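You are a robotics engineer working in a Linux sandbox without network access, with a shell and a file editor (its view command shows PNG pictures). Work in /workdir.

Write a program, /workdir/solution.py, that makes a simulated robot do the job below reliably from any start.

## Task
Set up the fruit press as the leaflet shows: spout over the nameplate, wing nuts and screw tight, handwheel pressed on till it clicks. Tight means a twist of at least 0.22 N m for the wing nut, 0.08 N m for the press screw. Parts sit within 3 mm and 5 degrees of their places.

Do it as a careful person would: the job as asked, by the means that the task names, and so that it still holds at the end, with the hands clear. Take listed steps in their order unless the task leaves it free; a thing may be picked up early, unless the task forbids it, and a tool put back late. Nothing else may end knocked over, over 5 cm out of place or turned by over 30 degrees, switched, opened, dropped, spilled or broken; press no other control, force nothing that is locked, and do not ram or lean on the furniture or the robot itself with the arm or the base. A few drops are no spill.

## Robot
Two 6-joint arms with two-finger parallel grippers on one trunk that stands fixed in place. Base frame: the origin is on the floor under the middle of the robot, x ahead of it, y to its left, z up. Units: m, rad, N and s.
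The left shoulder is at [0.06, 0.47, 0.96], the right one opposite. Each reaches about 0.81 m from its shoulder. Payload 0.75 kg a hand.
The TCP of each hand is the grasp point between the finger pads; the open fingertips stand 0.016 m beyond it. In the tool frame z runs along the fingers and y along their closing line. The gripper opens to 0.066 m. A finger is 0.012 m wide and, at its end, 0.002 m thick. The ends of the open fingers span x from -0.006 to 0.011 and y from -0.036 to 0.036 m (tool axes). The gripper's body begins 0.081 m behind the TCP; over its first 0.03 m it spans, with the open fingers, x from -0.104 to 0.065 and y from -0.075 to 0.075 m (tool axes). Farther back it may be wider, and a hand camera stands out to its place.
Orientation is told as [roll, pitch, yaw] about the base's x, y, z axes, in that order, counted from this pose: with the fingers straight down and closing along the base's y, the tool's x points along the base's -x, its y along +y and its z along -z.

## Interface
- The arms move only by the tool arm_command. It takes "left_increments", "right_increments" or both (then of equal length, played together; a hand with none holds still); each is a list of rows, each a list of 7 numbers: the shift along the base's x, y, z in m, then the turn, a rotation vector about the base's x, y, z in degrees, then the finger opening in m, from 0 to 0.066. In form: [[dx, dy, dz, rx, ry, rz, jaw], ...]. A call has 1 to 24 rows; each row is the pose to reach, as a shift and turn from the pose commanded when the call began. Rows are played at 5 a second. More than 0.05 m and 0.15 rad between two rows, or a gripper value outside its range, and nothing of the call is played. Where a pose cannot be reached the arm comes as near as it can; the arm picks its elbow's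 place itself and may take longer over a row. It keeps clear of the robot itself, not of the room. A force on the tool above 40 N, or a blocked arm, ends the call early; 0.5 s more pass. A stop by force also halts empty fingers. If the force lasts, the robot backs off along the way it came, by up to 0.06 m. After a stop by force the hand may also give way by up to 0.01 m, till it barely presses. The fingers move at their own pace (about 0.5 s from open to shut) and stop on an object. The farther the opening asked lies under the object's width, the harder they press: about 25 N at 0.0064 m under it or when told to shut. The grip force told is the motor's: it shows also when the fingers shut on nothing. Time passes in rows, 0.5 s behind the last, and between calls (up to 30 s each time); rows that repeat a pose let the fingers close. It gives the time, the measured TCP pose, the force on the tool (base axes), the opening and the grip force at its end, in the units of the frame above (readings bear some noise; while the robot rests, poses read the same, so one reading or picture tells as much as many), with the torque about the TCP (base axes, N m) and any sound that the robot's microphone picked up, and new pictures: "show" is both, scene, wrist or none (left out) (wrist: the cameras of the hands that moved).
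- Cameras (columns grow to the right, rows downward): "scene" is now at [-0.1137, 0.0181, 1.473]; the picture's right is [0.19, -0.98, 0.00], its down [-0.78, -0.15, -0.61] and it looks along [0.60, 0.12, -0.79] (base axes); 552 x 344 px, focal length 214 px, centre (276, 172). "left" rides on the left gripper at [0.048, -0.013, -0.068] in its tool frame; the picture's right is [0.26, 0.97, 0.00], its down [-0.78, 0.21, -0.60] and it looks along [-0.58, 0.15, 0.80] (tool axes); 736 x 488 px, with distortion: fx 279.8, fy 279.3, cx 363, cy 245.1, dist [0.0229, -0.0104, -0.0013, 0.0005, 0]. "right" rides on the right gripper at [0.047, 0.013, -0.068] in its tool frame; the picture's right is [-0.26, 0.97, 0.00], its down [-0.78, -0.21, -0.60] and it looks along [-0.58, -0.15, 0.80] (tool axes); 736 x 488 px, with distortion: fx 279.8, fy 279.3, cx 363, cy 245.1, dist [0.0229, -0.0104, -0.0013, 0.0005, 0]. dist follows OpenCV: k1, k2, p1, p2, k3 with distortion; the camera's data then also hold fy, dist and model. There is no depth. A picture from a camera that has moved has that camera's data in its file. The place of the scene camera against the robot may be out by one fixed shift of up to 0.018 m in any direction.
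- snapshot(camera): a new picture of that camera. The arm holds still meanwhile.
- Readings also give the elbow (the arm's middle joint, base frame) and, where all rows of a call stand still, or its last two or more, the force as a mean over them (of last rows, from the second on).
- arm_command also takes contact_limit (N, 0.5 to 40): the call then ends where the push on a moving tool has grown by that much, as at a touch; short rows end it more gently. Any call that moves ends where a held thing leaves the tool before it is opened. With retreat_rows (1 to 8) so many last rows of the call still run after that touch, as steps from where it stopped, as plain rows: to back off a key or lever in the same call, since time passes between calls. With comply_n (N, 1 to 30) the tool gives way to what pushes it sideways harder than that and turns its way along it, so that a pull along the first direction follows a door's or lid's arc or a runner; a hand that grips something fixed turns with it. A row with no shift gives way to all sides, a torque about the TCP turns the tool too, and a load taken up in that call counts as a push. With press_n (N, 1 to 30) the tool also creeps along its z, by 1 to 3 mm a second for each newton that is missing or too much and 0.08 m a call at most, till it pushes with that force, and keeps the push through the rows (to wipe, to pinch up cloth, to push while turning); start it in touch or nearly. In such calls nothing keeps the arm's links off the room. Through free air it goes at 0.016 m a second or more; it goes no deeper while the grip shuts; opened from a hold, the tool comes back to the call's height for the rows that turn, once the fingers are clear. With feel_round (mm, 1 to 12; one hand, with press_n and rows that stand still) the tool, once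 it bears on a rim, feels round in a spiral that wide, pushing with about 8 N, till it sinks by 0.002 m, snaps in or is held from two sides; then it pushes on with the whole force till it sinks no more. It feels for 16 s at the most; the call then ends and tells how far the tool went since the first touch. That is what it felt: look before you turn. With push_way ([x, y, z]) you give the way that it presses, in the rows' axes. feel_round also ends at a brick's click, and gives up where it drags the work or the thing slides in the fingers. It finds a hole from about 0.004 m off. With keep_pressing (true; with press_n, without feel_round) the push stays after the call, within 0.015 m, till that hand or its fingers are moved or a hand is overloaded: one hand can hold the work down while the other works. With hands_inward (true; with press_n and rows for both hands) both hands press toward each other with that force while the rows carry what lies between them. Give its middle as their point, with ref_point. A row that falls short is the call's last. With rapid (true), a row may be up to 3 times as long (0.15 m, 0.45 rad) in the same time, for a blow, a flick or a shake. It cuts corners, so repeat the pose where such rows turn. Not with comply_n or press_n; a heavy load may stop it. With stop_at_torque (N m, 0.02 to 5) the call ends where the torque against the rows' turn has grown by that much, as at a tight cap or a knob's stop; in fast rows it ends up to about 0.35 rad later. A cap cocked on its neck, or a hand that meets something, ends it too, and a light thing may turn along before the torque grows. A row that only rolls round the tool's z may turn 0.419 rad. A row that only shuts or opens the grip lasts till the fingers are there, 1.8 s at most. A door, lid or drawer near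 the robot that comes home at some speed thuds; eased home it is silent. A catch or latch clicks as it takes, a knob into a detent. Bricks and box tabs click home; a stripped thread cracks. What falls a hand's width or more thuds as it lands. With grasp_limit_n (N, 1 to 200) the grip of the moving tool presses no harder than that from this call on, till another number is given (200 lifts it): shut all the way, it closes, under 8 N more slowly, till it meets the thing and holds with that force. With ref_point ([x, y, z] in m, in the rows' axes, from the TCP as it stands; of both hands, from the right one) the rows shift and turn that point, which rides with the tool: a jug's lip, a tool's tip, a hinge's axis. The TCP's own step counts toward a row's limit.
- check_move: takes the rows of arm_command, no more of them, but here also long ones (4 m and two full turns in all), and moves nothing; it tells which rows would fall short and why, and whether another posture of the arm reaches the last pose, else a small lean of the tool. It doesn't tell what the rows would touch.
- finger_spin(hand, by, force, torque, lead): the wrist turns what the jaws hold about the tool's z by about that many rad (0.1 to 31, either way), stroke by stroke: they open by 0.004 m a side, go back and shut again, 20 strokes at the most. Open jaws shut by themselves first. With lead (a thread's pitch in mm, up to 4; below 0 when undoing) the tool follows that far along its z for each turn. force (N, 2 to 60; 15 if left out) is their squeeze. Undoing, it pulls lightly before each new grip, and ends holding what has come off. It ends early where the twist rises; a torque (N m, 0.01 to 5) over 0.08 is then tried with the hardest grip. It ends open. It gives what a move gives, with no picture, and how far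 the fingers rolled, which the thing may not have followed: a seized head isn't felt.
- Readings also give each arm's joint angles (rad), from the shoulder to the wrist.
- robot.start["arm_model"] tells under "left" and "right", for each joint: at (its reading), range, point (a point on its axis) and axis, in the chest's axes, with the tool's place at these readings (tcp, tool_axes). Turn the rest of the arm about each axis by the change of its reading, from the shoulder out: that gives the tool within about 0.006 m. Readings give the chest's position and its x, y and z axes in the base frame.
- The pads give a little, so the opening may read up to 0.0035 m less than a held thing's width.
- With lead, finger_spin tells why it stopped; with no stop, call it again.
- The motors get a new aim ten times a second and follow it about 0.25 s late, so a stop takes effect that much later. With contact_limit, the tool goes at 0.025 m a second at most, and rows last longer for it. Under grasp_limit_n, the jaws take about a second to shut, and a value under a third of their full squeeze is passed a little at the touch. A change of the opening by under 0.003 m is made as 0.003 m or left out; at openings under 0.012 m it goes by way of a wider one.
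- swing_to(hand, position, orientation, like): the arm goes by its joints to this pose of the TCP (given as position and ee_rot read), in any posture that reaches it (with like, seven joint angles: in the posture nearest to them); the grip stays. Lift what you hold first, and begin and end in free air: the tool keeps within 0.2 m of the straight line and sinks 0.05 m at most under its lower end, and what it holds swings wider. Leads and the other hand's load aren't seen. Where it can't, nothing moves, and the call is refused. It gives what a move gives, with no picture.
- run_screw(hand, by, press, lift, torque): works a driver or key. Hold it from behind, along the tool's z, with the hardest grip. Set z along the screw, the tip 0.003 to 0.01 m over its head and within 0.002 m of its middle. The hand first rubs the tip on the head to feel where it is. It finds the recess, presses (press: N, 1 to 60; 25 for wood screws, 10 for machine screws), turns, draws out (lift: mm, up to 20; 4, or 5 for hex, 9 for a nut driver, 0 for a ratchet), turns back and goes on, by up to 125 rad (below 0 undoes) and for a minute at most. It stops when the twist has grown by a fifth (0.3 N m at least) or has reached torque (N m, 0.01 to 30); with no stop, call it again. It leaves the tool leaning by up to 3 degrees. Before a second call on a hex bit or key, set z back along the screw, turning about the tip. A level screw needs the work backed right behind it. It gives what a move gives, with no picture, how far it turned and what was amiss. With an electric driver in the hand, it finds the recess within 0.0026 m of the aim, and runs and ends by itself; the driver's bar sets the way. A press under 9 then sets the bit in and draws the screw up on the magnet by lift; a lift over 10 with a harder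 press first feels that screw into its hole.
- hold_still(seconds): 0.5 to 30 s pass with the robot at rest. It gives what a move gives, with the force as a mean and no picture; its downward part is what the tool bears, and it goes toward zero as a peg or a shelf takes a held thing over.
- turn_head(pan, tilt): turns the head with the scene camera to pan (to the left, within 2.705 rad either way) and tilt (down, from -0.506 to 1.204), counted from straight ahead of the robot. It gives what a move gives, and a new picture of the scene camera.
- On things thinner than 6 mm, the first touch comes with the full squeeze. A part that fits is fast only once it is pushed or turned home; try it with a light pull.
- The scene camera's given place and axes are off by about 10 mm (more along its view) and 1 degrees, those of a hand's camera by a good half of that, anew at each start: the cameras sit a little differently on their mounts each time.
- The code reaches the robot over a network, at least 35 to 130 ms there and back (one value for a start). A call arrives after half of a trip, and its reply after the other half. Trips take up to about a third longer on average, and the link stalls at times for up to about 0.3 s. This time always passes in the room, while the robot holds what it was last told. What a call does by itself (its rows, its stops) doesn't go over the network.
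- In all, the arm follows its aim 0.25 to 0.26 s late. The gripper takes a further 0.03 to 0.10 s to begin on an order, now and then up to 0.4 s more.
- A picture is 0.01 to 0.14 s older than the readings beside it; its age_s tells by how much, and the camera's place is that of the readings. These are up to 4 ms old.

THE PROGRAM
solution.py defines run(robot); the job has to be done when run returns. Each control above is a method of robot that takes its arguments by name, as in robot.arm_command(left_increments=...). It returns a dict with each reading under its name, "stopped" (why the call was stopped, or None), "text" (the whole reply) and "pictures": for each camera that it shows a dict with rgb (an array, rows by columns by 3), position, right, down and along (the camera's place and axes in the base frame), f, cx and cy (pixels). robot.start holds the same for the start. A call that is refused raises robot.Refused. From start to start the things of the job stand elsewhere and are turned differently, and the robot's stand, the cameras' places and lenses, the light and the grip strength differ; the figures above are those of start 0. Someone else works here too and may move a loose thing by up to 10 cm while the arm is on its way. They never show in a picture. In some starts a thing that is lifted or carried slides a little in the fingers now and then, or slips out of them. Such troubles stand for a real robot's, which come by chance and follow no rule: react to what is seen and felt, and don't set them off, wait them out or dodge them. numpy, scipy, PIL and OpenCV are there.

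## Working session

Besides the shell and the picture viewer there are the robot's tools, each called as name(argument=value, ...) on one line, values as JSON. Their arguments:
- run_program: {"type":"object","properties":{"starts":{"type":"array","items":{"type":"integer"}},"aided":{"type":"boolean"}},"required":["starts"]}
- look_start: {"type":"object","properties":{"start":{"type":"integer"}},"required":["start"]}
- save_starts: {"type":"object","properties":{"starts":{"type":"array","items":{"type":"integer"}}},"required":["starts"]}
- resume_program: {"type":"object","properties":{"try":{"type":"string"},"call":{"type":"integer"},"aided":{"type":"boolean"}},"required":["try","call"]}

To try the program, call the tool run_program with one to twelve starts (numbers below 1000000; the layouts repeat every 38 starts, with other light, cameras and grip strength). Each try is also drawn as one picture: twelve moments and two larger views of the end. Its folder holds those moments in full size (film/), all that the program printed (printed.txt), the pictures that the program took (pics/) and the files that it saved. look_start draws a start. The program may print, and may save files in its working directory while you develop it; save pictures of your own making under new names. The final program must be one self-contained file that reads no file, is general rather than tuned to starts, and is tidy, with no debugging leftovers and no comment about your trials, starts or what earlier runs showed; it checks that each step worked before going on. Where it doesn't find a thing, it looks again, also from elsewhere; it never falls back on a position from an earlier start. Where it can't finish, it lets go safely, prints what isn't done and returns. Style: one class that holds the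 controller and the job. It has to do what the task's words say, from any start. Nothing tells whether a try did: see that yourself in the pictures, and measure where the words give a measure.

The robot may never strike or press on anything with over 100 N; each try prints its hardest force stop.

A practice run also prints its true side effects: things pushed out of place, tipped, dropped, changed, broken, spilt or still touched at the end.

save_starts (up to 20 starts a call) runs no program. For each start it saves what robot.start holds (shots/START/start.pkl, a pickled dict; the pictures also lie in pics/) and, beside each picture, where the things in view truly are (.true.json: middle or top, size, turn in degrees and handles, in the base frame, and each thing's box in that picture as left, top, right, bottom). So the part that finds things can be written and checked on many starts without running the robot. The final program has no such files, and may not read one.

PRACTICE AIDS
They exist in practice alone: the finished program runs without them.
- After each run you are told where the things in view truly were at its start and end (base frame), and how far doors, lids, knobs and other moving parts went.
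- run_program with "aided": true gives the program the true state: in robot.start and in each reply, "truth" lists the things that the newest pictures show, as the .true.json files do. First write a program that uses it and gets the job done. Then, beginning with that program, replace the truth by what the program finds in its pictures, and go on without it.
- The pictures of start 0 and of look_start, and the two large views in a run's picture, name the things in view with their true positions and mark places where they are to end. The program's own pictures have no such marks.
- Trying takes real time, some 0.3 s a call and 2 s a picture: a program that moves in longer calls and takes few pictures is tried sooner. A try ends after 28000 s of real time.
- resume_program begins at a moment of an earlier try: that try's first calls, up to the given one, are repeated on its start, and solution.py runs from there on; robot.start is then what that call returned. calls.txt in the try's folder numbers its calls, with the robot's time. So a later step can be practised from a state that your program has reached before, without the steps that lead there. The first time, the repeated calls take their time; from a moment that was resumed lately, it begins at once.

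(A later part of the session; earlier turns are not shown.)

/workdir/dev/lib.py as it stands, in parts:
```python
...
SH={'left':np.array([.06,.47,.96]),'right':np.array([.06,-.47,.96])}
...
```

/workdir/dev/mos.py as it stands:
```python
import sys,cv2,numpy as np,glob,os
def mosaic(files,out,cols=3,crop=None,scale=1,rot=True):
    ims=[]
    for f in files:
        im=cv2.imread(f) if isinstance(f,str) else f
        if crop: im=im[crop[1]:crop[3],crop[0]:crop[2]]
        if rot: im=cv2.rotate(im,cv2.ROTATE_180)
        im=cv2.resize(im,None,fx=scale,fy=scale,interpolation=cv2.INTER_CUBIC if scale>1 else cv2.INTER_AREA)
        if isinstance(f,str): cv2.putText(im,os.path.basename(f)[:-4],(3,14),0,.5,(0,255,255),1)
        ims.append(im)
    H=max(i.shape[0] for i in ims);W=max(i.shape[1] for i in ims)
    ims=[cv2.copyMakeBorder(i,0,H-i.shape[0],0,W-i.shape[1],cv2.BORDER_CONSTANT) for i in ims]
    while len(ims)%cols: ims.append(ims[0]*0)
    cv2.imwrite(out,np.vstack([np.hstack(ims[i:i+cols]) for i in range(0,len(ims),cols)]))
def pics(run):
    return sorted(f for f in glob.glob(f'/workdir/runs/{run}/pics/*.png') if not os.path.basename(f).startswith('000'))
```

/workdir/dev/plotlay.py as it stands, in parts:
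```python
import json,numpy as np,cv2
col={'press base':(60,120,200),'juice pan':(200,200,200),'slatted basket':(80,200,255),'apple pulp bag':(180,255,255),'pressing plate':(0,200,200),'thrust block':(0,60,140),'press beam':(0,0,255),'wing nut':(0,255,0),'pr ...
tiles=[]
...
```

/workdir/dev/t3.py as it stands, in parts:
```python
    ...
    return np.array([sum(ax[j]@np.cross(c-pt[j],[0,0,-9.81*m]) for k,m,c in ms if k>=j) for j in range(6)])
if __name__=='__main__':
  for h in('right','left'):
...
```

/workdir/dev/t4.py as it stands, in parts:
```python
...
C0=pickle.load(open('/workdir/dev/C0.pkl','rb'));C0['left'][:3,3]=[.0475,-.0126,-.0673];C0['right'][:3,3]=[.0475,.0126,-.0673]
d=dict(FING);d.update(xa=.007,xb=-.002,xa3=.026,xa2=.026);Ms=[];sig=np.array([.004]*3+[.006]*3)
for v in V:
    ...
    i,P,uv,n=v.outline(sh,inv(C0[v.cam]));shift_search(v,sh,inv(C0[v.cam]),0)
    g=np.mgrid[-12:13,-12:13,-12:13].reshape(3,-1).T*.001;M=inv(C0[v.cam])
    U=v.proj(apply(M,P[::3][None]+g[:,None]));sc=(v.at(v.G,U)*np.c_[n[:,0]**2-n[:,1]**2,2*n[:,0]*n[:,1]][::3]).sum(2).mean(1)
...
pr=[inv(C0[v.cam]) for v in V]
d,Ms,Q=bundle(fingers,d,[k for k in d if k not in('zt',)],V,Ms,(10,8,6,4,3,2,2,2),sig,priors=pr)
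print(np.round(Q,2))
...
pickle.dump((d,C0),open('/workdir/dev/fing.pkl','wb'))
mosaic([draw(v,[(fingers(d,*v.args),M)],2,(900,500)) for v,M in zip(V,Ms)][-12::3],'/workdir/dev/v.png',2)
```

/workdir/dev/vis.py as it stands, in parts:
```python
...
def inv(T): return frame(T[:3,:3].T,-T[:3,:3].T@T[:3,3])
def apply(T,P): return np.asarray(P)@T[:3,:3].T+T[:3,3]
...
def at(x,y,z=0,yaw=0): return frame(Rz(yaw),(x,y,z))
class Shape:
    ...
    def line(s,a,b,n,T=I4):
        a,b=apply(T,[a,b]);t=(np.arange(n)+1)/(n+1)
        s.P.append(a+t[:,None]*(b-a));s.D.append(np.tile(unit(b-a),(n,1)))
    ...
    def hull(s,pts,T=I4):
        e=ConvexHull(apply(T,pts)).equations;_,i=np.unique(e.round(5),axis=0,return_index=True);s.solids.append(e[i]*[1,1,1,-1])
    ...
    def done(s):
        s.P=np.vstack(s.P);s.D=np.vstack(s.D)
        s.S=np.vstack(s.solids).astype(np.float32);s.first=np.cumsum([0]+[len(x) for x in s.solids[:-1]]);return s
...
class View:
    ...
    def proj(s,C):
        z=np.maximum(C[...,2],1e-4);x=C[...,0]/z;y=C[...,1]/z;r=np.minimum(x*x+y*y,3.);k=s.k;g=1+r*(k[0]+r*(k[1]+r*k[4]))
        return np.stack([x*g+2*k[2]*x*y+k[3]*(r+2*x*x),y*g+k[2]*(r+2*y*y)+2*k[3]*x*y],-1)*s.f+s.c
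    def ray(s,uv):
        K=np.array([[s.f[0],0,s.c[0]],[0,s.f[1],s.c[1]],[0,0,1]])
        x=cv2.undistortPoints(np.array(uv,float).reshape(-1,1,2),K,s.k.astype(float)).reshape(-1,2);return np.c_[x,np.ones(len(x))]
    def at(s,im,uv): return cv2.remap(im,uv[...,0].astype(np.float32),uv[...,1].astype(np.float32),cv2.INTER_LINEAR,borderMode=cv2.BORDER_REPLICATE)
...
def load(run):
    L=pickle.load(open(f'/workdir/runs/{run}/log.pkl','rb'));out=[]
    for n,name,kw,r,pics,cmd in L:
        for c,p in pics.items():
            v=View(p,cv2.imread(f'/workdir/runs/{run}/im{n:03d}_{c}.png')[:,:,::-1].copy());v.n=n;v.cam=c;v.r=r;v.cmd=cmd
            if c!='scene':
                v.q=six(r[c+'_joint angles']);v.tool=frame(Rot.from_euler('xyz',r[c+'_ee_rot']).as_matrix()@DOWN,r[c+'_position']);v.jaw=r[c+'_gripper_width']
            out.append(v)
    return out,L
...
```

View /workdir/start0/pics/000_scene.png

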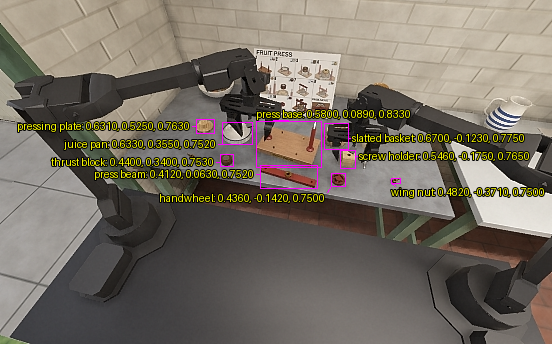

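```bash
cd /workdir; python - <<'E'
import re
s=open('dev/vis.py').read()
s=s.replace("""    for n,name,kw,r,pics,cmd in L:
        for c,p in pics.items():""","""    for n,name,kw,r,pics,cmd in L:
        if 'left_position' in r: last=r
        r=last
        for c,p in pics.items():""")
open('dev/vis.py','w').write(s)
E
time python dev/t4.py; ls runs/006_start8 | head -100 | tr '\n' ' '
```

```text
q 0.248 xa=9.34±0.18 xb=0.91±0.80 y0=-0.44±0.13 t0=-4.73±0.17 xa2=24.79±0.18 xb2=-11.87±0.30 xa3=24.69±0.18 y2=1.85±0.12 y3=16.87±0.36
[0.19 0.27 0.23 0.3  0.34 0.3  0.25 0.18 0.19 0.22 0.27 0.32 0.25 0.21 0.15 0.14 0.22 0.19 0.22 0.26 0.24 0.23 0.14 0.28 0.25 0.28 0.26 0.21 0.26 0.25 0.45 0.23 0.51
 0.2  0.3  0.26 0.17 0.22 0.33 0.23 0.23 0.29 0.11 0.29 0.27 0.26 0.21 0.39 0.15 0.28 0.28 0.29 0.17 0.27 0.22 0.24 0.28 0.25 0.27 0.24 0.21 0.27 0.18 0.19 0.27 0.17
 0.35 0.29 0.22 0.22 0.29 0.3  0.24 0.21 0.16 0.18 0.18 0.18 0.29 0.32 0.34 0.31 0.27 0.18 0.14 0.28 0.34 0.19 0.29 0.25]
left [nan nan nan] [nan nan nan] [nan nan nan] [nan nan nan]
right [nan nan nan] [nan nan nan] [nan nan nan] [nan nan nan]
18 left (0.0659,) 0.17 [ 4.4  3.2 -0. ] [-0.02  0.02 -0.08]
18 right (0.0659,) 0.22 [ 1.6 -3.7 -2.2] [-0.02  0.02 -0.03]
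19 left (0.0659,) 0.33 [ 7.8 -0.3 -0.9] [-0.06 -0.01 -0.11]
19 right (0.0659,) 0.23 [ 1.4  2.2 -1.4] [-0.11 -0.01  0.04]
141 left (0.0659,) 0.32 [ 7.6  0.1 -1.8] [-0.03  0.01 -0.1 ]
147 left (0.0659,) 0.34 [ 7.6  0.3 -2.4] [-0.02  0.    0.01]
148 left (0.05,) 0.31 [ 7.6 -0.5  1.6] [ 0.01 -0.   -0.17]
149 left (0.0352,) 0.27 [7.5 0.5 0.5] [ 0.1   0.04 -0.02]
150 left (0.02,) 0.18 [7.3 0.4 1.7] [ 0.05 -0.01 -0.04]
151 left (0.0081,) 0.14 [6.1 0.  1.1] [ 0.01 -0.01  0.01]
157 right (0.0659,) 0.28 [ 1.4  2.3 -1.5] [-0.09  0.01 -0.04]
158 right (0.05,) 0.34 [ 1.3  2.7 -0.2] [ 0.14 -0.   -0.02]
159 right (0.0352,) 0.19 [1.3 2.2 2.6] [ 0.06 -0.01 -0.02]
160 right (0.02,) 0.29 [1.8 1.9 0.7] [-0.04 -0.01 -0.  ]
161 right (0.0081,) 0.25 [1.2 2.  1.8] [-0.05  0.03 -0.03]
calls.txt film film.png im000_left.png im000_right.png im000_scene.png im005_left.png im006_left.png im007_left.png im008_left.png im009_left.png im010_left.png im013_right.png im014_right.png im015_right.png im016_right.png im017_right.png im018_right.png im021_left.png im022_left.png im024_left.png im025_left.png im027_left.png im028_left.png im030_left.png im031_left.png im033_left.png im037_right.png im038_right.png im040_right.png im041_right.png im043_right.png im044_right.png im046_right.png im047_right.png im049_right.png im050_right.png im052_right.png im053_right.png im055_right.png im056_right.png im057_right.png im058_right.png im061_left.png log.pkl notes.json pics printed.txt solution.py /workdir/dev/t4.py:28: RuntimeWarning: Mean of empty slice.
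  m=[i for i in range(n0) if V[i].cam==h and Q[i]>.6];print(h,(E[m,:3].mean(0)*1e3).round(1),np.degrees(E[m,3:].mean(0)).round(2),(E[m,:3].std(0)*1e3).round(1),np.degrees(E[m,3:].std(0)).round(2))
numpy/_core/_methods.py:136: RuntimeWarning: invalid value encountered in divide
  ret = um.true_divide(
numpy/_core/_methods.py:222: RuntimeWarning: Degrees of freedom <= 0 for slice
  ret = _var(a, axis=axis, dtype=dtype, out=out, ddof=ddof,
numpy/_core/_methods.py:180: RuntimeWarning: invalid value encountered in divide
  arrmean = um.true_divide(arrmean, div, out=arrmean,
numpy/_core/_methods.py:211: RuntimeWarning: invalid value encountered in divide
  ret = um.true_divide(

real	0m12.168s
user	0m11.516s
sys	0m1.051s
```

View /workdir/dev/v.png

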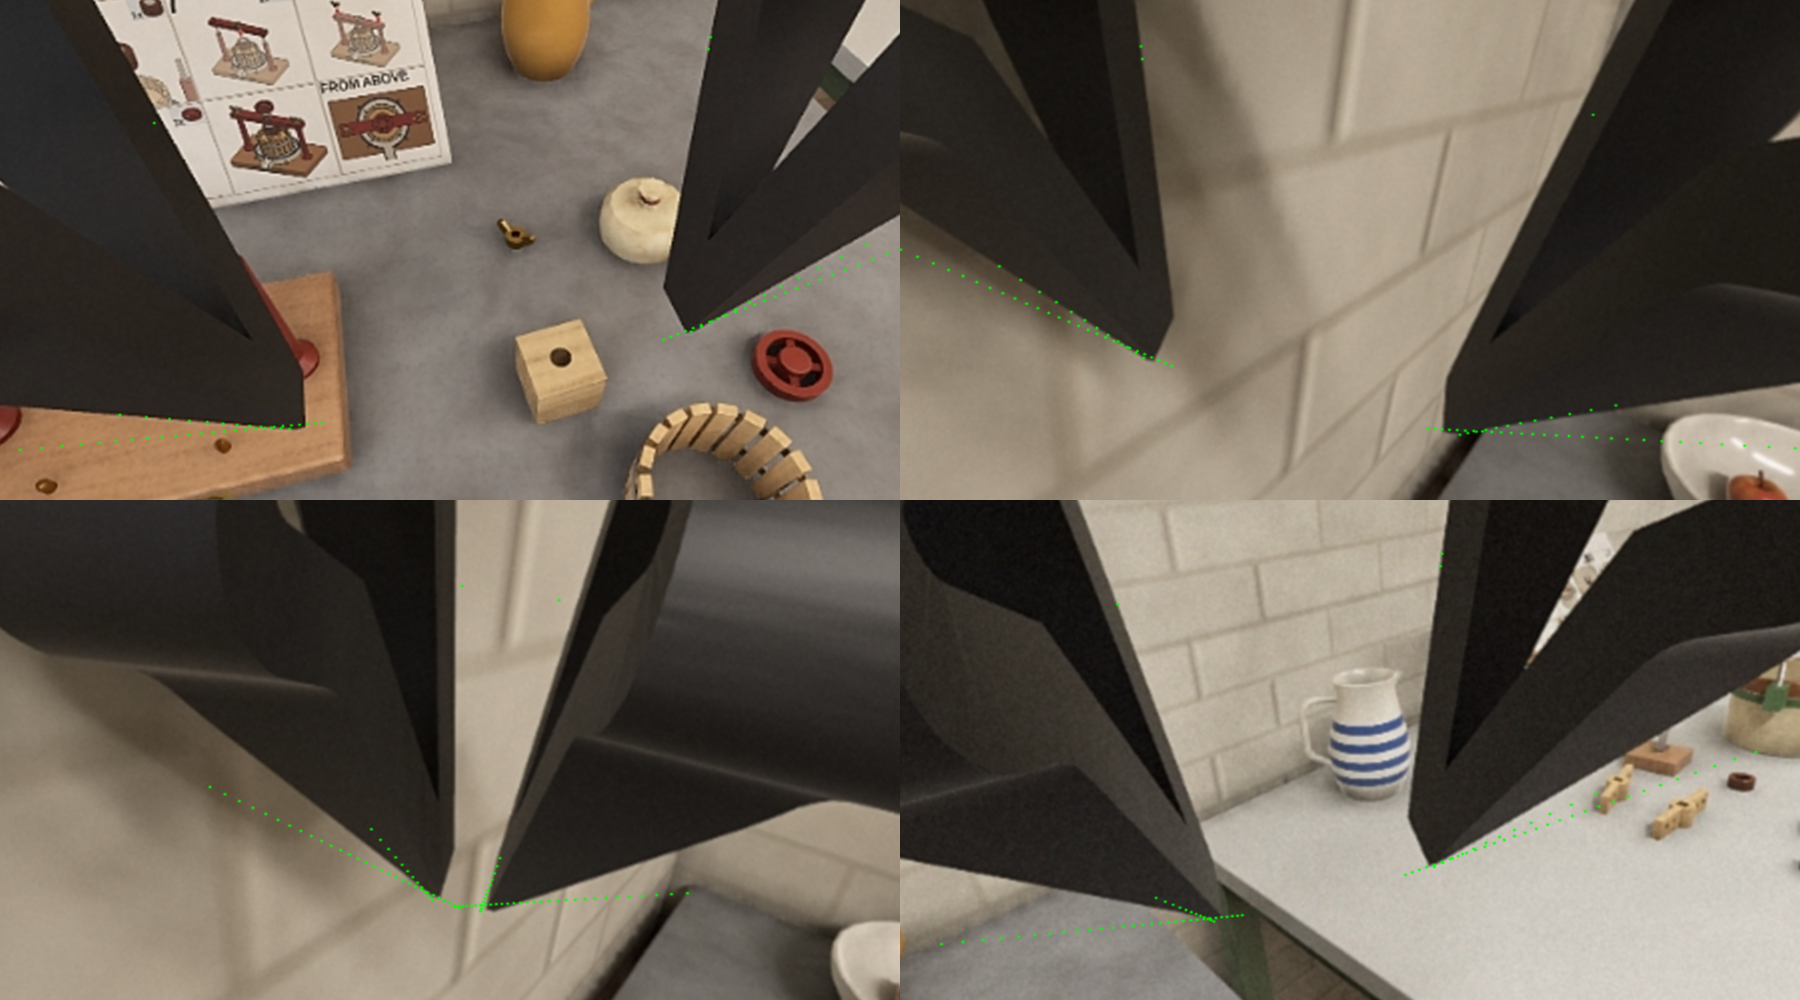

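```bash
cd /workdir; cat > dev/t5.py <<'E'
import sys;sys.path.insert(0,'/workdir/dev')
from shapes0 import *
for v in load('008_start19')[0]:
    if v.n>146 and v.cam!='scene':
        g=cv2.GaussianBlur(v.rgb.max(2),(0,0),.7);m=(g<85).astype(np.uint8);m[:120]=0;m[430:]=0
        m=cv2.morphologyEx(m,cv2.MORPH_OPEN,np.ones((2,2)))
        print(v.n,v.cam,v.jaw)
        for c in cv2.findContours(m,cv2.RETR_EXTERNAL,cv2.CHAIN_APPROX_NONE)[0]:
            if cv2.contourArea(c)>3000: print('  ',[tuple(map(int,p)) for p in cv2.approxPolyDP(c,2,True)[:,0] if 120<p[0]<620 and p[1]>200][:26])
E
python dev/t5.py | head -24; python -c "
import sys;sys.path.insert(0,'dev')
from mos import *
mosaic(['runs/008_start19/im147_left.png','runs/008_start19/im157_right.png'],'dev/v.png',2,rot=False)"
```

```text
147 left 0.0659
   [(439, 218), (430, 236), (445, 342), (441, 339), (433, 342), (436, 348), (434, 353), (438, 359), (438, 371), (441, 374), (440, 395), (446, 403), (445, 415), (455, 430), (584, 277), (555, 273), (493, 242), (486, 241), (443, 217)]
   []
148 left 0.05
   [(419, 212), (409, 232), (418, 308), (419, 321), (416, 328), (420, 332), (426, 372), (426, 385), (422, 386), (421, 392), (429, 404), (432, 430), (618, 297), (610, 287), (571, 273), (564, 274), (557, 281), (489, 246), (483, 248), (470, 234), (461, 236)]
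   [(159, 429), (271, 204)]
149 left 0.0352
   [(398, 208), (390, 232), (399, 339), (397, 365), (403, 392), (406, 430), (599, 327), (591, 305), (587, 303), (589, 298), (584, 287), (570, 271), (561, 270), (555, 276), (558, 284), (551, 285), (542, 280), (539, 274), (480, 246), (467, 235), (462, 237), (461, 245), (404, 208)]
   [(198, 430), (294, 207)]
150 left 0.02
   [(378, 202), (371, 223), (378, 430), (597, 327), (574, 321), (564, 306), (515, 269), (494, 260), (486, 266), (475, 251), (469, 254), (469, 264)]
   [(232, 201), (244, 202), (240, 206), (122, 238), (136, 340), (155, 339), (159, 343), (169, 341), (174, 344), (163, 384), (158, 386), (132, 382), (236, 429), (312, 221), (259, 202), (247, 202)]
151 left 0.0081
   [(355, 220), (354, 430), (613, 372), (602, 352), (586, 335), (559, 319), (551, 311), (548, 312), (549, 316), (545, 311), (544, 315), (538, 315), (538, 311), (533, 312), (527, 302), (519, 301), (520, 296), (515, 290), (521, 287), (525, 289), (526, 286), (508, 270), (489, 269), (491, 271), (488, 277), (495, 284)]
   [(240, 221), (171, 246), (155, 246), (130, 239), (232, 353), (244, 358), (238, 385), (234, 391), (159, 391), (264, 430), (327, 232)]
152 left 0.0
   [(288, 430), (338, 252), (340, 264), (333, 430), (612, 377), (615, 366), (606, 352), (577, 331), (554, 322), (539, 306), (526, 286), (509, 272), (498, 267), (488, 268), (480, 256), (466, 247), (466, 271), (460, 278), (454, 279), (206, 253), (160, 247), (139, 255), (124, 335), (127, 340), (142, 337), (216, 351)]
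   [(232, 203), (248, 201)]
157 right 0.0659
   [(258, 211), (214, 286), (211, 296), (159, 384), (140, 430), (226, 430), (269, 237), (269, 230)]
   [(582, 430)]
158 right 0.05
   [(280, 206), (270, 209), (148, 277), (134, 280), (133, 284), (158, 372), (233, 290), (233, 296), (181, 392), (168, 430), (255, 430), (273, 325), (277, 318), (283, 319), (288, 314), (286, 300), (280, 296), (282, 286), (290, 280), (282, 278), (290, 227)]
   [(536, 430)]
```

View /workdir/dev/v.png

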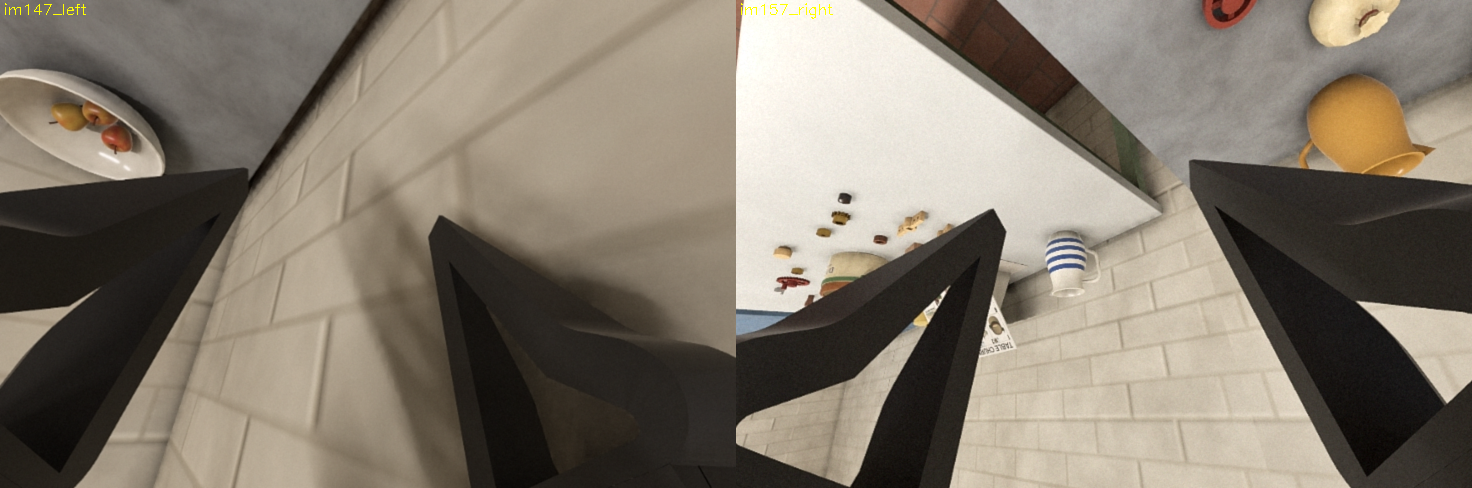

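```bash
cd /workdir; cat > dev/t5.py <<'E'
import sys;sys.path.insert(0,'/workdir/dev')
from shapes0 import *
C0=pickle.load(open('/workdir/dev/C0.pkl','rb'));C0['left'][:3,3]=[.0475,-.0126,-.0673];C0['right'][:3,3]=[.0475,.0126,-.0673]
V={v.n:v for v in load('008_start19')[0] if v.cam!='scene'}
for n,m,pts in((147,(7.6,.2,-1),[(-1,[(247,169),(248,195),(90,476),(60,183)]),(1,[(441,215),(429,236),(470,480),(600,313)])]),(157,(1.4,2.3,-1),[(-1,[(256,209),(270,231),(222,440),(110,295)]),(1,[(453,160),(454,190),(608,470),(700,181)])])):
    v=V[n];C=C0[v.cam]@at(*np.array(m)*1e-3)
    for k,uv in pts:
        d=v.ray(uv)@C[:3,:3].T
        for y in([.033,.033,.034,.04],):
            t=(k*np.array(y)-C[1,3])/d[:,1];print(v.cam,k,((C[:3,3]+t[:,None]*d)*1e3).round(1).tolist())
E
python dev/t5.py
```

```text
left -1 [[6.6, -33.0, 20.1], [-3.8, -33.0, 21.6], [-18.2, -34.0, -53.8], [24.4, -40.0, -33.4]]
left 1 [[9.3, 33.0, 15.0], [-0.6, 33.0, 16.2], [-14.5, 34.0, -50.8], [25.2, 40.0, -38.7]]
right -1 [[10.2, -33.0, 13.4], [0.4, -33.0, 14.3], [-14.4, -34.0, -45.7], [21.3, -40.0, -34.1]]
right 1 [[8.4, 33.0, 17.7], [-3.1, 33.0, 19.4], [-9.6, 34.0, -56.7], [28.1, 40.0, -45.8]]
```

```bash
cd /workdir; python - <<'E'
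s=open('dev/shapes0.py').read()
s=s[:s.index('FING=')]+'''FING=dict(xa=.0088,ya=0.,za=.016,xb=-.0015,yb=0.,zb=.017,xa2=.024,ya2=.007,xb2=-.010,yb2=.001)
def fingers(d,jaw):
    s=Shape();s.hull(np.eye(4,3)*.001+9)
    for k in(-1,1):
        y=lambda v:k*(jaw/2+v)
        A,B=[d['xa'],y(d['ya']),d['za']],[d['xb'],y(d['yb']),d['zb']]
        s.line(A,B,10);s.line(B,[d['xb2'],y(d['yb2']),-.03],30);s.line(A,[d['xa2'],y(d['ya2']),-.03],30)
    return s.done()
'''
open('dev/shapes0.py','w').write(s)
s=open('dev/t4.py').read()
s=s.replace("d.update(xa=.007,xb=-.002,xa3=.026,xa2=.026);","").replace("if k not in('zt',)","").replace("[-12::3]","[-10::3]").replace("2,(900,500))","1.2,(700,400))")
s=s.replace("np.mgrid[-12:13,-12:13,-12:13]","np.mgrid[-10:11,-10:11,-10:11]")
open('dev/t4.py','w').write(s)
E
python dev/t4.py
```

```text
q 0.973 xa=8.81±0.17 ya=0.09±0.04 za=17.35±0.20 xb=-1.16±0.18 yb=-0.28±0.03 zb=16.55±0.20 xa2=18.47±0.17 ya2=20.18±0.14 xb2=-17.29±0.20 yb2=4.02±0.05
[1.   0.98 0.99 0.99 1.   1.   0.99 0.99 0.99 0.98 0.99 1.   0.97 0.97 1.   0.99 0.97 0.98 0.72 0.99 1.   0.99 0.98 0.98 1.   0.98 0.99 0.95 0.99 1.   0.99 0.99 0.99
 0.99 0.94 0.96 1.   0.99 0.98 0.99 0.99 0.98 0.99 0.98 1.   0.99 0.99 0.99 0.94 0.97 0.99 1.   0.99 1.   1.   0.99 0.97 1.   1.   1.   0.99 0.99 0.98 0.99 0.99 0.99
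 0.98 0.96 0.99 0.98 0.99 0.98 1.   0.93 0.99 0.99 0.99 0.99 0.98 0.91 0.91 0.98 0.95 0.93 0.86 0.97 0.98 0.96 0.83 0.67]
left [-0.2  0.3  0.3] [-0.02  0.12 -0.08] [3.1 3.3 7. ] [0.25 0.19 0.29]
right [ 0.3 -0.4 -0.1] [ 0.05 -0.06  0.11] [2.9 3.1 6.6] [0.27 0.25 0.38]
18 left (0.0659,) 1.0 [3.2 2.8 1.8] [-0.05  0.28 -0.42]
18 right (0.0659,) 0.99 [ 4.3 -3.9 -6.1] [-0.12  0.16  0.37]
19 left (0.0659,) 0.98 [ 6.2  0.  -2.5] [-0.11  0.47  0.06]
19 right (0.0659,) 0.99 [1.9 1.1 0.7] [-0.51  0.25 -0.02]
141 left (0.0659,) 0.91 [ 6.3  0.1 -2.6] [-0.02  0.4   0.05]
147 left (0.0659,) 0.91 [ 6.3  0.  -2.6] [-0.11  0.4   0.07]
148 left (0.05,) 0.98 [ 6.3  0.2 -2.5] [-0.04  0.4   0.08]
149 left (0.0352,) 0.95 [ 6.4  0.3 -2.7] [-0.01  0.33  0.09]
150 left (0.02,) 0.93 [ 6.6  0.1 -1.1] [0.01 0.12 0.12]
151 left (0.0081,) 0.86 [ 6.6 -0.   0.8] [0.1  0.1  0.16]
157 right (0.0659,) 0.97 [1.9 1.1 0.7] [-0.47  0.24  0.  ]
158 right (0.05,) 0.98 [2.  1.3 0.9] [-0.39  0.18  0.07]
159 right (0.0352,) 0.96 [2.2 1.3 0.9] [-0.33  0.05  0.16]
160 right (0.02,) 0.83 [2.  1.1 3.4] [-0.12  0.11  0.38]
161 right (0.0081,) 0.67 [ 2.6  1.7 -1.5] [-0.3  -0.03 -0.13]
```

```bash
cd /workdir; cat > dev/crop.py <<'E'
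import sys;sys.path.insert(0,'/workdir/dev')
from shapes0 import *;from mos import *
def crops(run,items,size=260,scale=2,cols=3):
    V,L=load(run);V={v.n:v for v in V if v.cam!='scene'};T=L[0][3]['truth'];out=[]
    for n,name in items:
        v=V[n];c=min(([np.linalg.norm(np.array(t['centre'])-v.T[:3,3]),t['centre']] for l in L for t in l[3].get('truth',[]) if t['name']==name))[1]
        u=v.proj(apply(inv(v.T),c));im=cv2.getRectSubPix(v.rgb[:,:,::-1],(size,size),(float(u[0]),float(max(u[1],size/2))))
        im=cv2.resize(cv2.rotate(im,cv2.ROTATE_180),None,fx=scale,fy=scale,interpolation=cv2.INTER_CUBIC);cv2.putText(im,str(n),(3,14),0,.5,(0,255,255),1);out.append(im)
    mosaic(out,'/workdir/dev/v.png',cols,rot=False)
if __name__=='__main__':
    crops('006_start8',[(21,'juice pan'),(22,'juice pan'),(37,'slatted basket'),(38,'slatted basket'),(40,'apple pulp bag'),(41,'apple pulp bag')],320,1.6)
E
python dev/crop.py
```

```text
(no output)
```

View /workdir/dev/v.png

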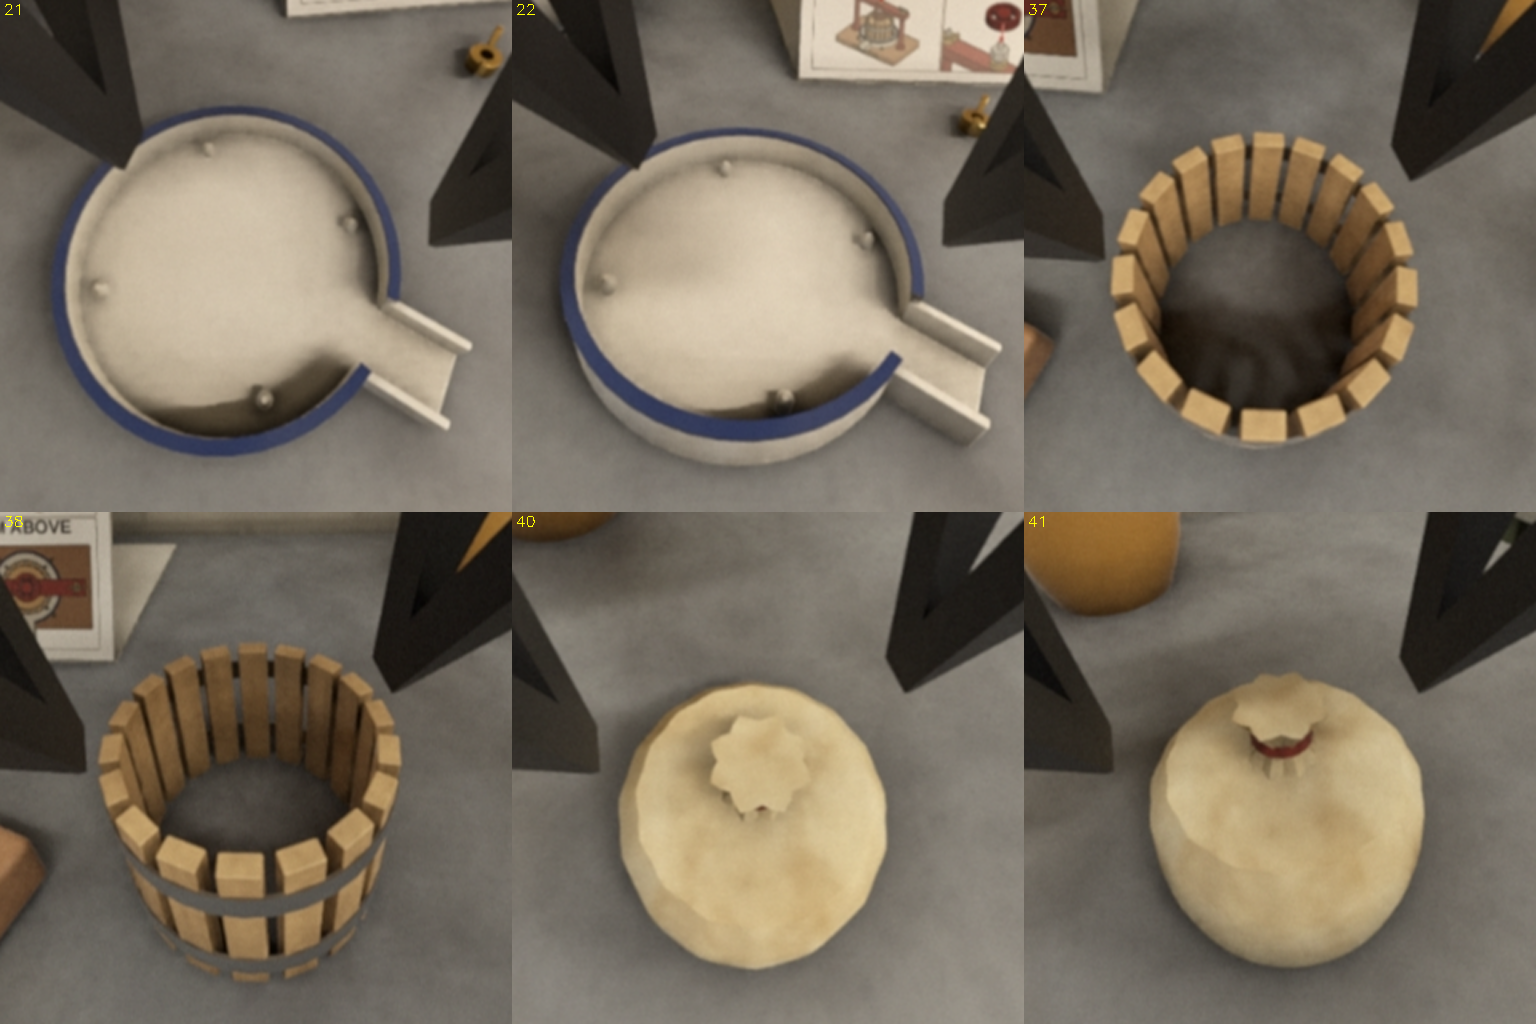

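```bash
cd /workdir; python - <<'E'
import sys;sys.path.insert(0,'/workdir/dev')
from crop import *
crops('006_start8',[(24,'pressing plate'),(25,'pressing plate'),(27,'thrust block'),(28,'thrust block'),(43,'handwheel'),(44,'handwheel'),(52,'press screw'),(53,'press screw'),(49,'wing nut'),(50,'wing nut'),(33,'wing nut'),(31,'press beam')],220,1.8,4)
E
```

```text
(no output)
```

View /workdir/dev/v.png

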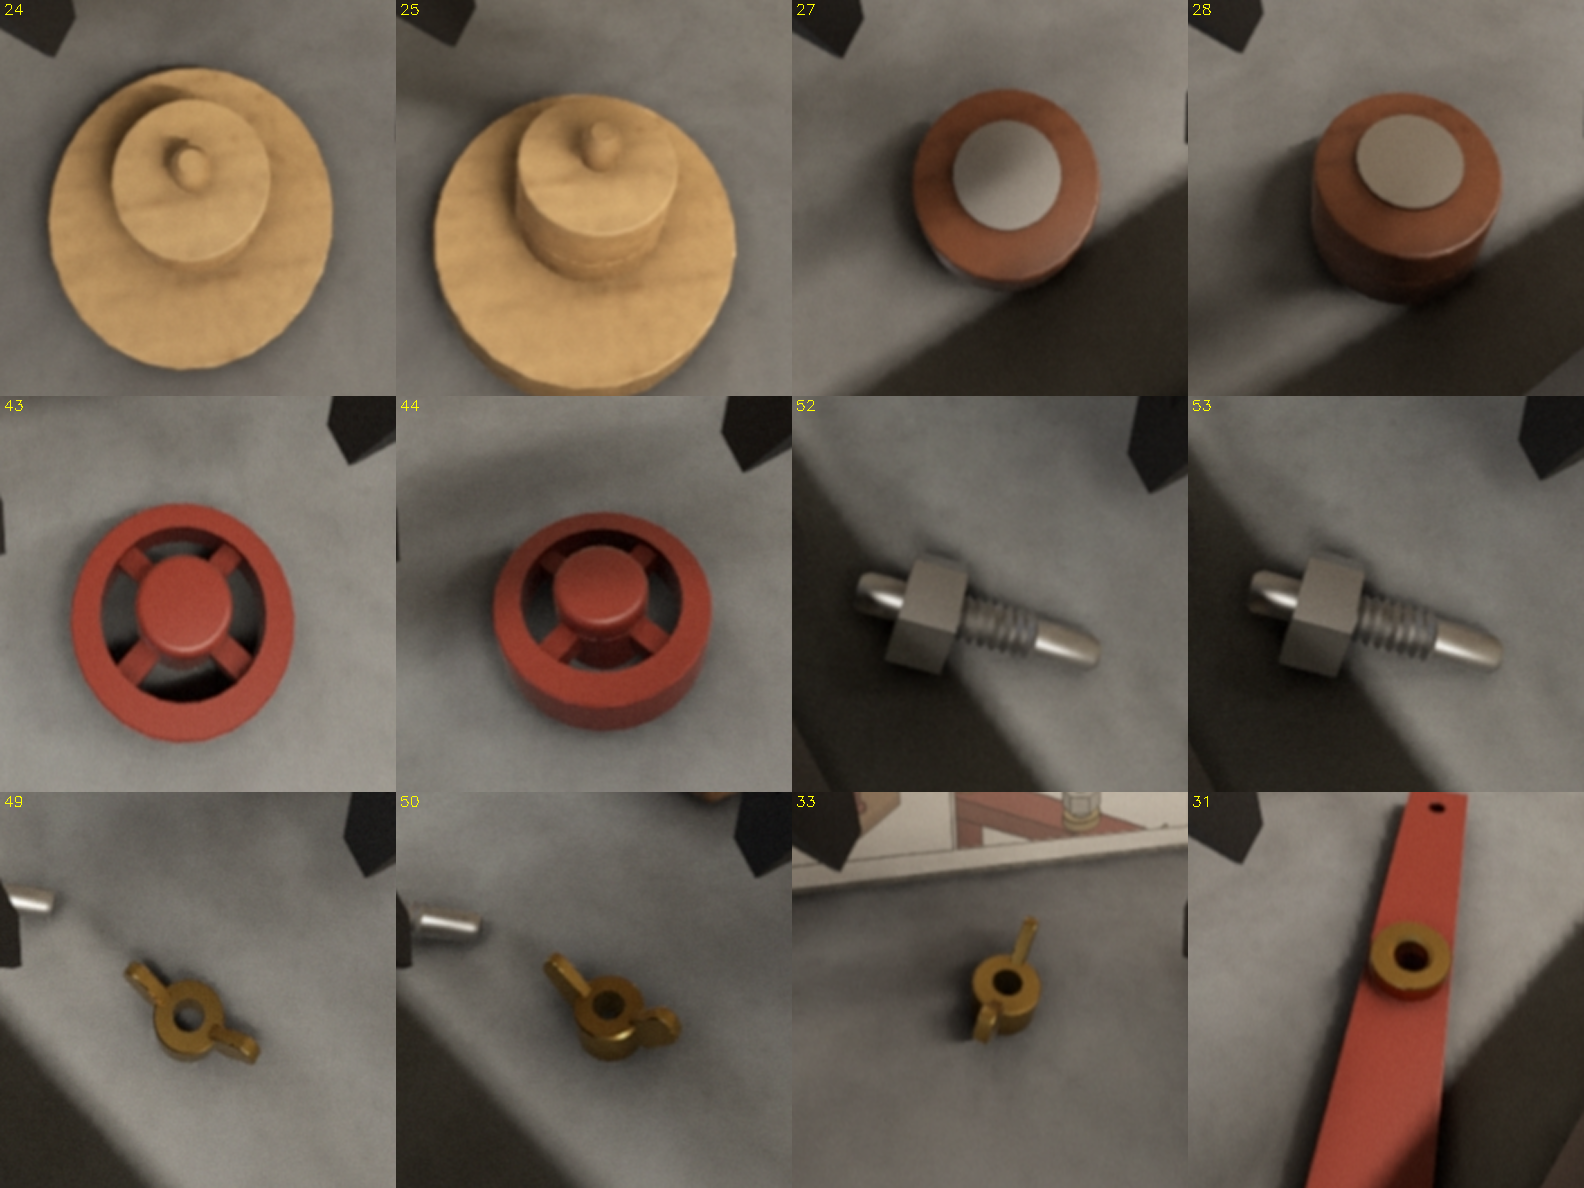

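```bash
cd /workdir; cat > dev/lays.py <<'E'
import sys;sys.path.insert(0,'/workdir/dev')
from lib import *
import glob
def lay(s):
    T={}
    for f in glob.glob(f'/workdir/shots/{s}/pics/*.true.json'):
        for t in json.load(open(f))['things']: T[(t['name'],tuple(t['centre']))]=t
    return list(T.values())
def tiltneed(p,lim=.585):
    out=[]
    for h in SH:
        D=np.linalg.norm(p[:2]-SH[h][:2])
        out.append(next((t for t in range(0,91) if np.hypot(D-L3*np.sin(np.radians(t)),p[2]+L3*np.cos(np.radians(t))-.96)<lim),99))
    return out
if __name__=='__main__':
  for s in range(38):
    b=[t for t in lay(s) if t['name']=='press base'][0];c=np.array(b['centre']);a=np.radians(b['yaw']);e=np.array([np.cos(a),np.sin(a),0])*.1;c[2]=.94
    print(s,c[:2],b['yaw'],'posts',min(tiltneed(c+e)),min(tiltneed(c-e)),'mid L,R',tiltneed(c+[0,0,.02]))
E
python dev/lays.py
```

```text
0 [0.58  0.089] -100.0 posts 36 15 mid L,R [27, 67]
1 [ 0.517 -0.043] -94.0 posts 0 18 mid L,R [39, 21]
2 [0.519 0.024] 106.0 posts 0 20 mid L,R [25, 35]
3 [ 0.472 -0.047] -94.0 posts 0 10 mid L,R [31, 12]
4 [0.545 0.11 ] 179.0 posts 0 37 mid L,R [16, 64]
5 [0.505 0.006] -81.0 posts 11 2 mid L,R [26, 29]
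6 [ 0.527 -0.024] -101.0 posts 3 20 mid L,R [37, 27]
7 [ 0.458 -0.091] -35.0 posts 6 0 mid L,R [39, 0]
8 [ 0.461 -0.066] 73.0 posts 17 0 mid L,R [34, 6]
9 [ 0.435 -0.018] 13.0 posts 30 0 mid L,R [19, 11]
10 [0.6   0.171] -107.0 posts 25 14 mid L,R [19, 99]
11 [ 0.434 -0.075] 13.0 posts 21 0 mid L,R [31, 0]
12 [0.522 0.006] -91.0 posts 11 10 mid L,R [29, 32]
13 [ 0.499 -0.028] -86.0 posts 2 9 mid L,R [32, 21]
14 [ 0.494 -0.041] -83.0 posts 0 10 mid L,R [34, 17]
15 [ 0.58  -0.104] -90.0 posts 8 41 mid L,R [75, 24]
16 [0.466 0.028] -91.0 posts 4 0 mid L,R [14, 26]
17 [0.445 0.146] -78.0 posts 9 0 mid L,R [0, 51]
18 [ 0.426 -0.032] -95.0 posts 0 0 mid L,R [20, 6]
19 [0.517 0.009] -96.0 posts 9 10 mid L,R [28, 31]
20 [0.55  0.028] -116.0 posts 14 23 mid L,R [31, 42]
21 [0.496 0.07 ] -90.0 posts 18 0 mid L,R [12, 41]
22 [0.453 0.082] -91.0 posts 12 0 mid L,R [1, 36]
23 [ 0.621 -0.06 ] -88.0 posts 25 42 mid L,R [73, 41]
24 [ 0.594 -0.063] 174.0 posts 13 58 mid L,R [63, 34]
25 [ 0.425 -0.075] -95.0 posts 0 7 mid L,R [30, 0]
26 [0.448 0.144] -82.0 posts 8 0 mid L,R [0, 51]
27 [ 0.498 -0.095] -68.0 posts 0 17 mid L,R [47, 8]
28 [0.443 0.124] 178.0 posts 0 12 mid L,R [0, 45]
29 [ 0.568 -0.079] -93.0 posts 7 36 mid L,R [60, 26]
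30 [0.553 0.021] -88.0 posts 21 13 mid L,R [33, 41]
31 [ 0.534 -0.059] 90.0 posts 23 3 mid L,R [46, 22]
32 [ 0.486 -0.018] -146.0 posts 0 31 mid L,R [27, 20]
33 [ 0.501 -0.027] 81.0 posts 14 0 mid L,R [32, 21]
34 [0.48  0.065] -83.0 posts 16 0 mid L,R [10, 37]
35 [0.508 0.02 ] -95.0 posts 9 6 mid L,R [24, 32]
36 [0.507 0.048] 65.0 posts 10 9 mid L,R [18, 38]
37 [0.479 0.042] 170.0 posts 0 36 mid L,R [14, 31]
```

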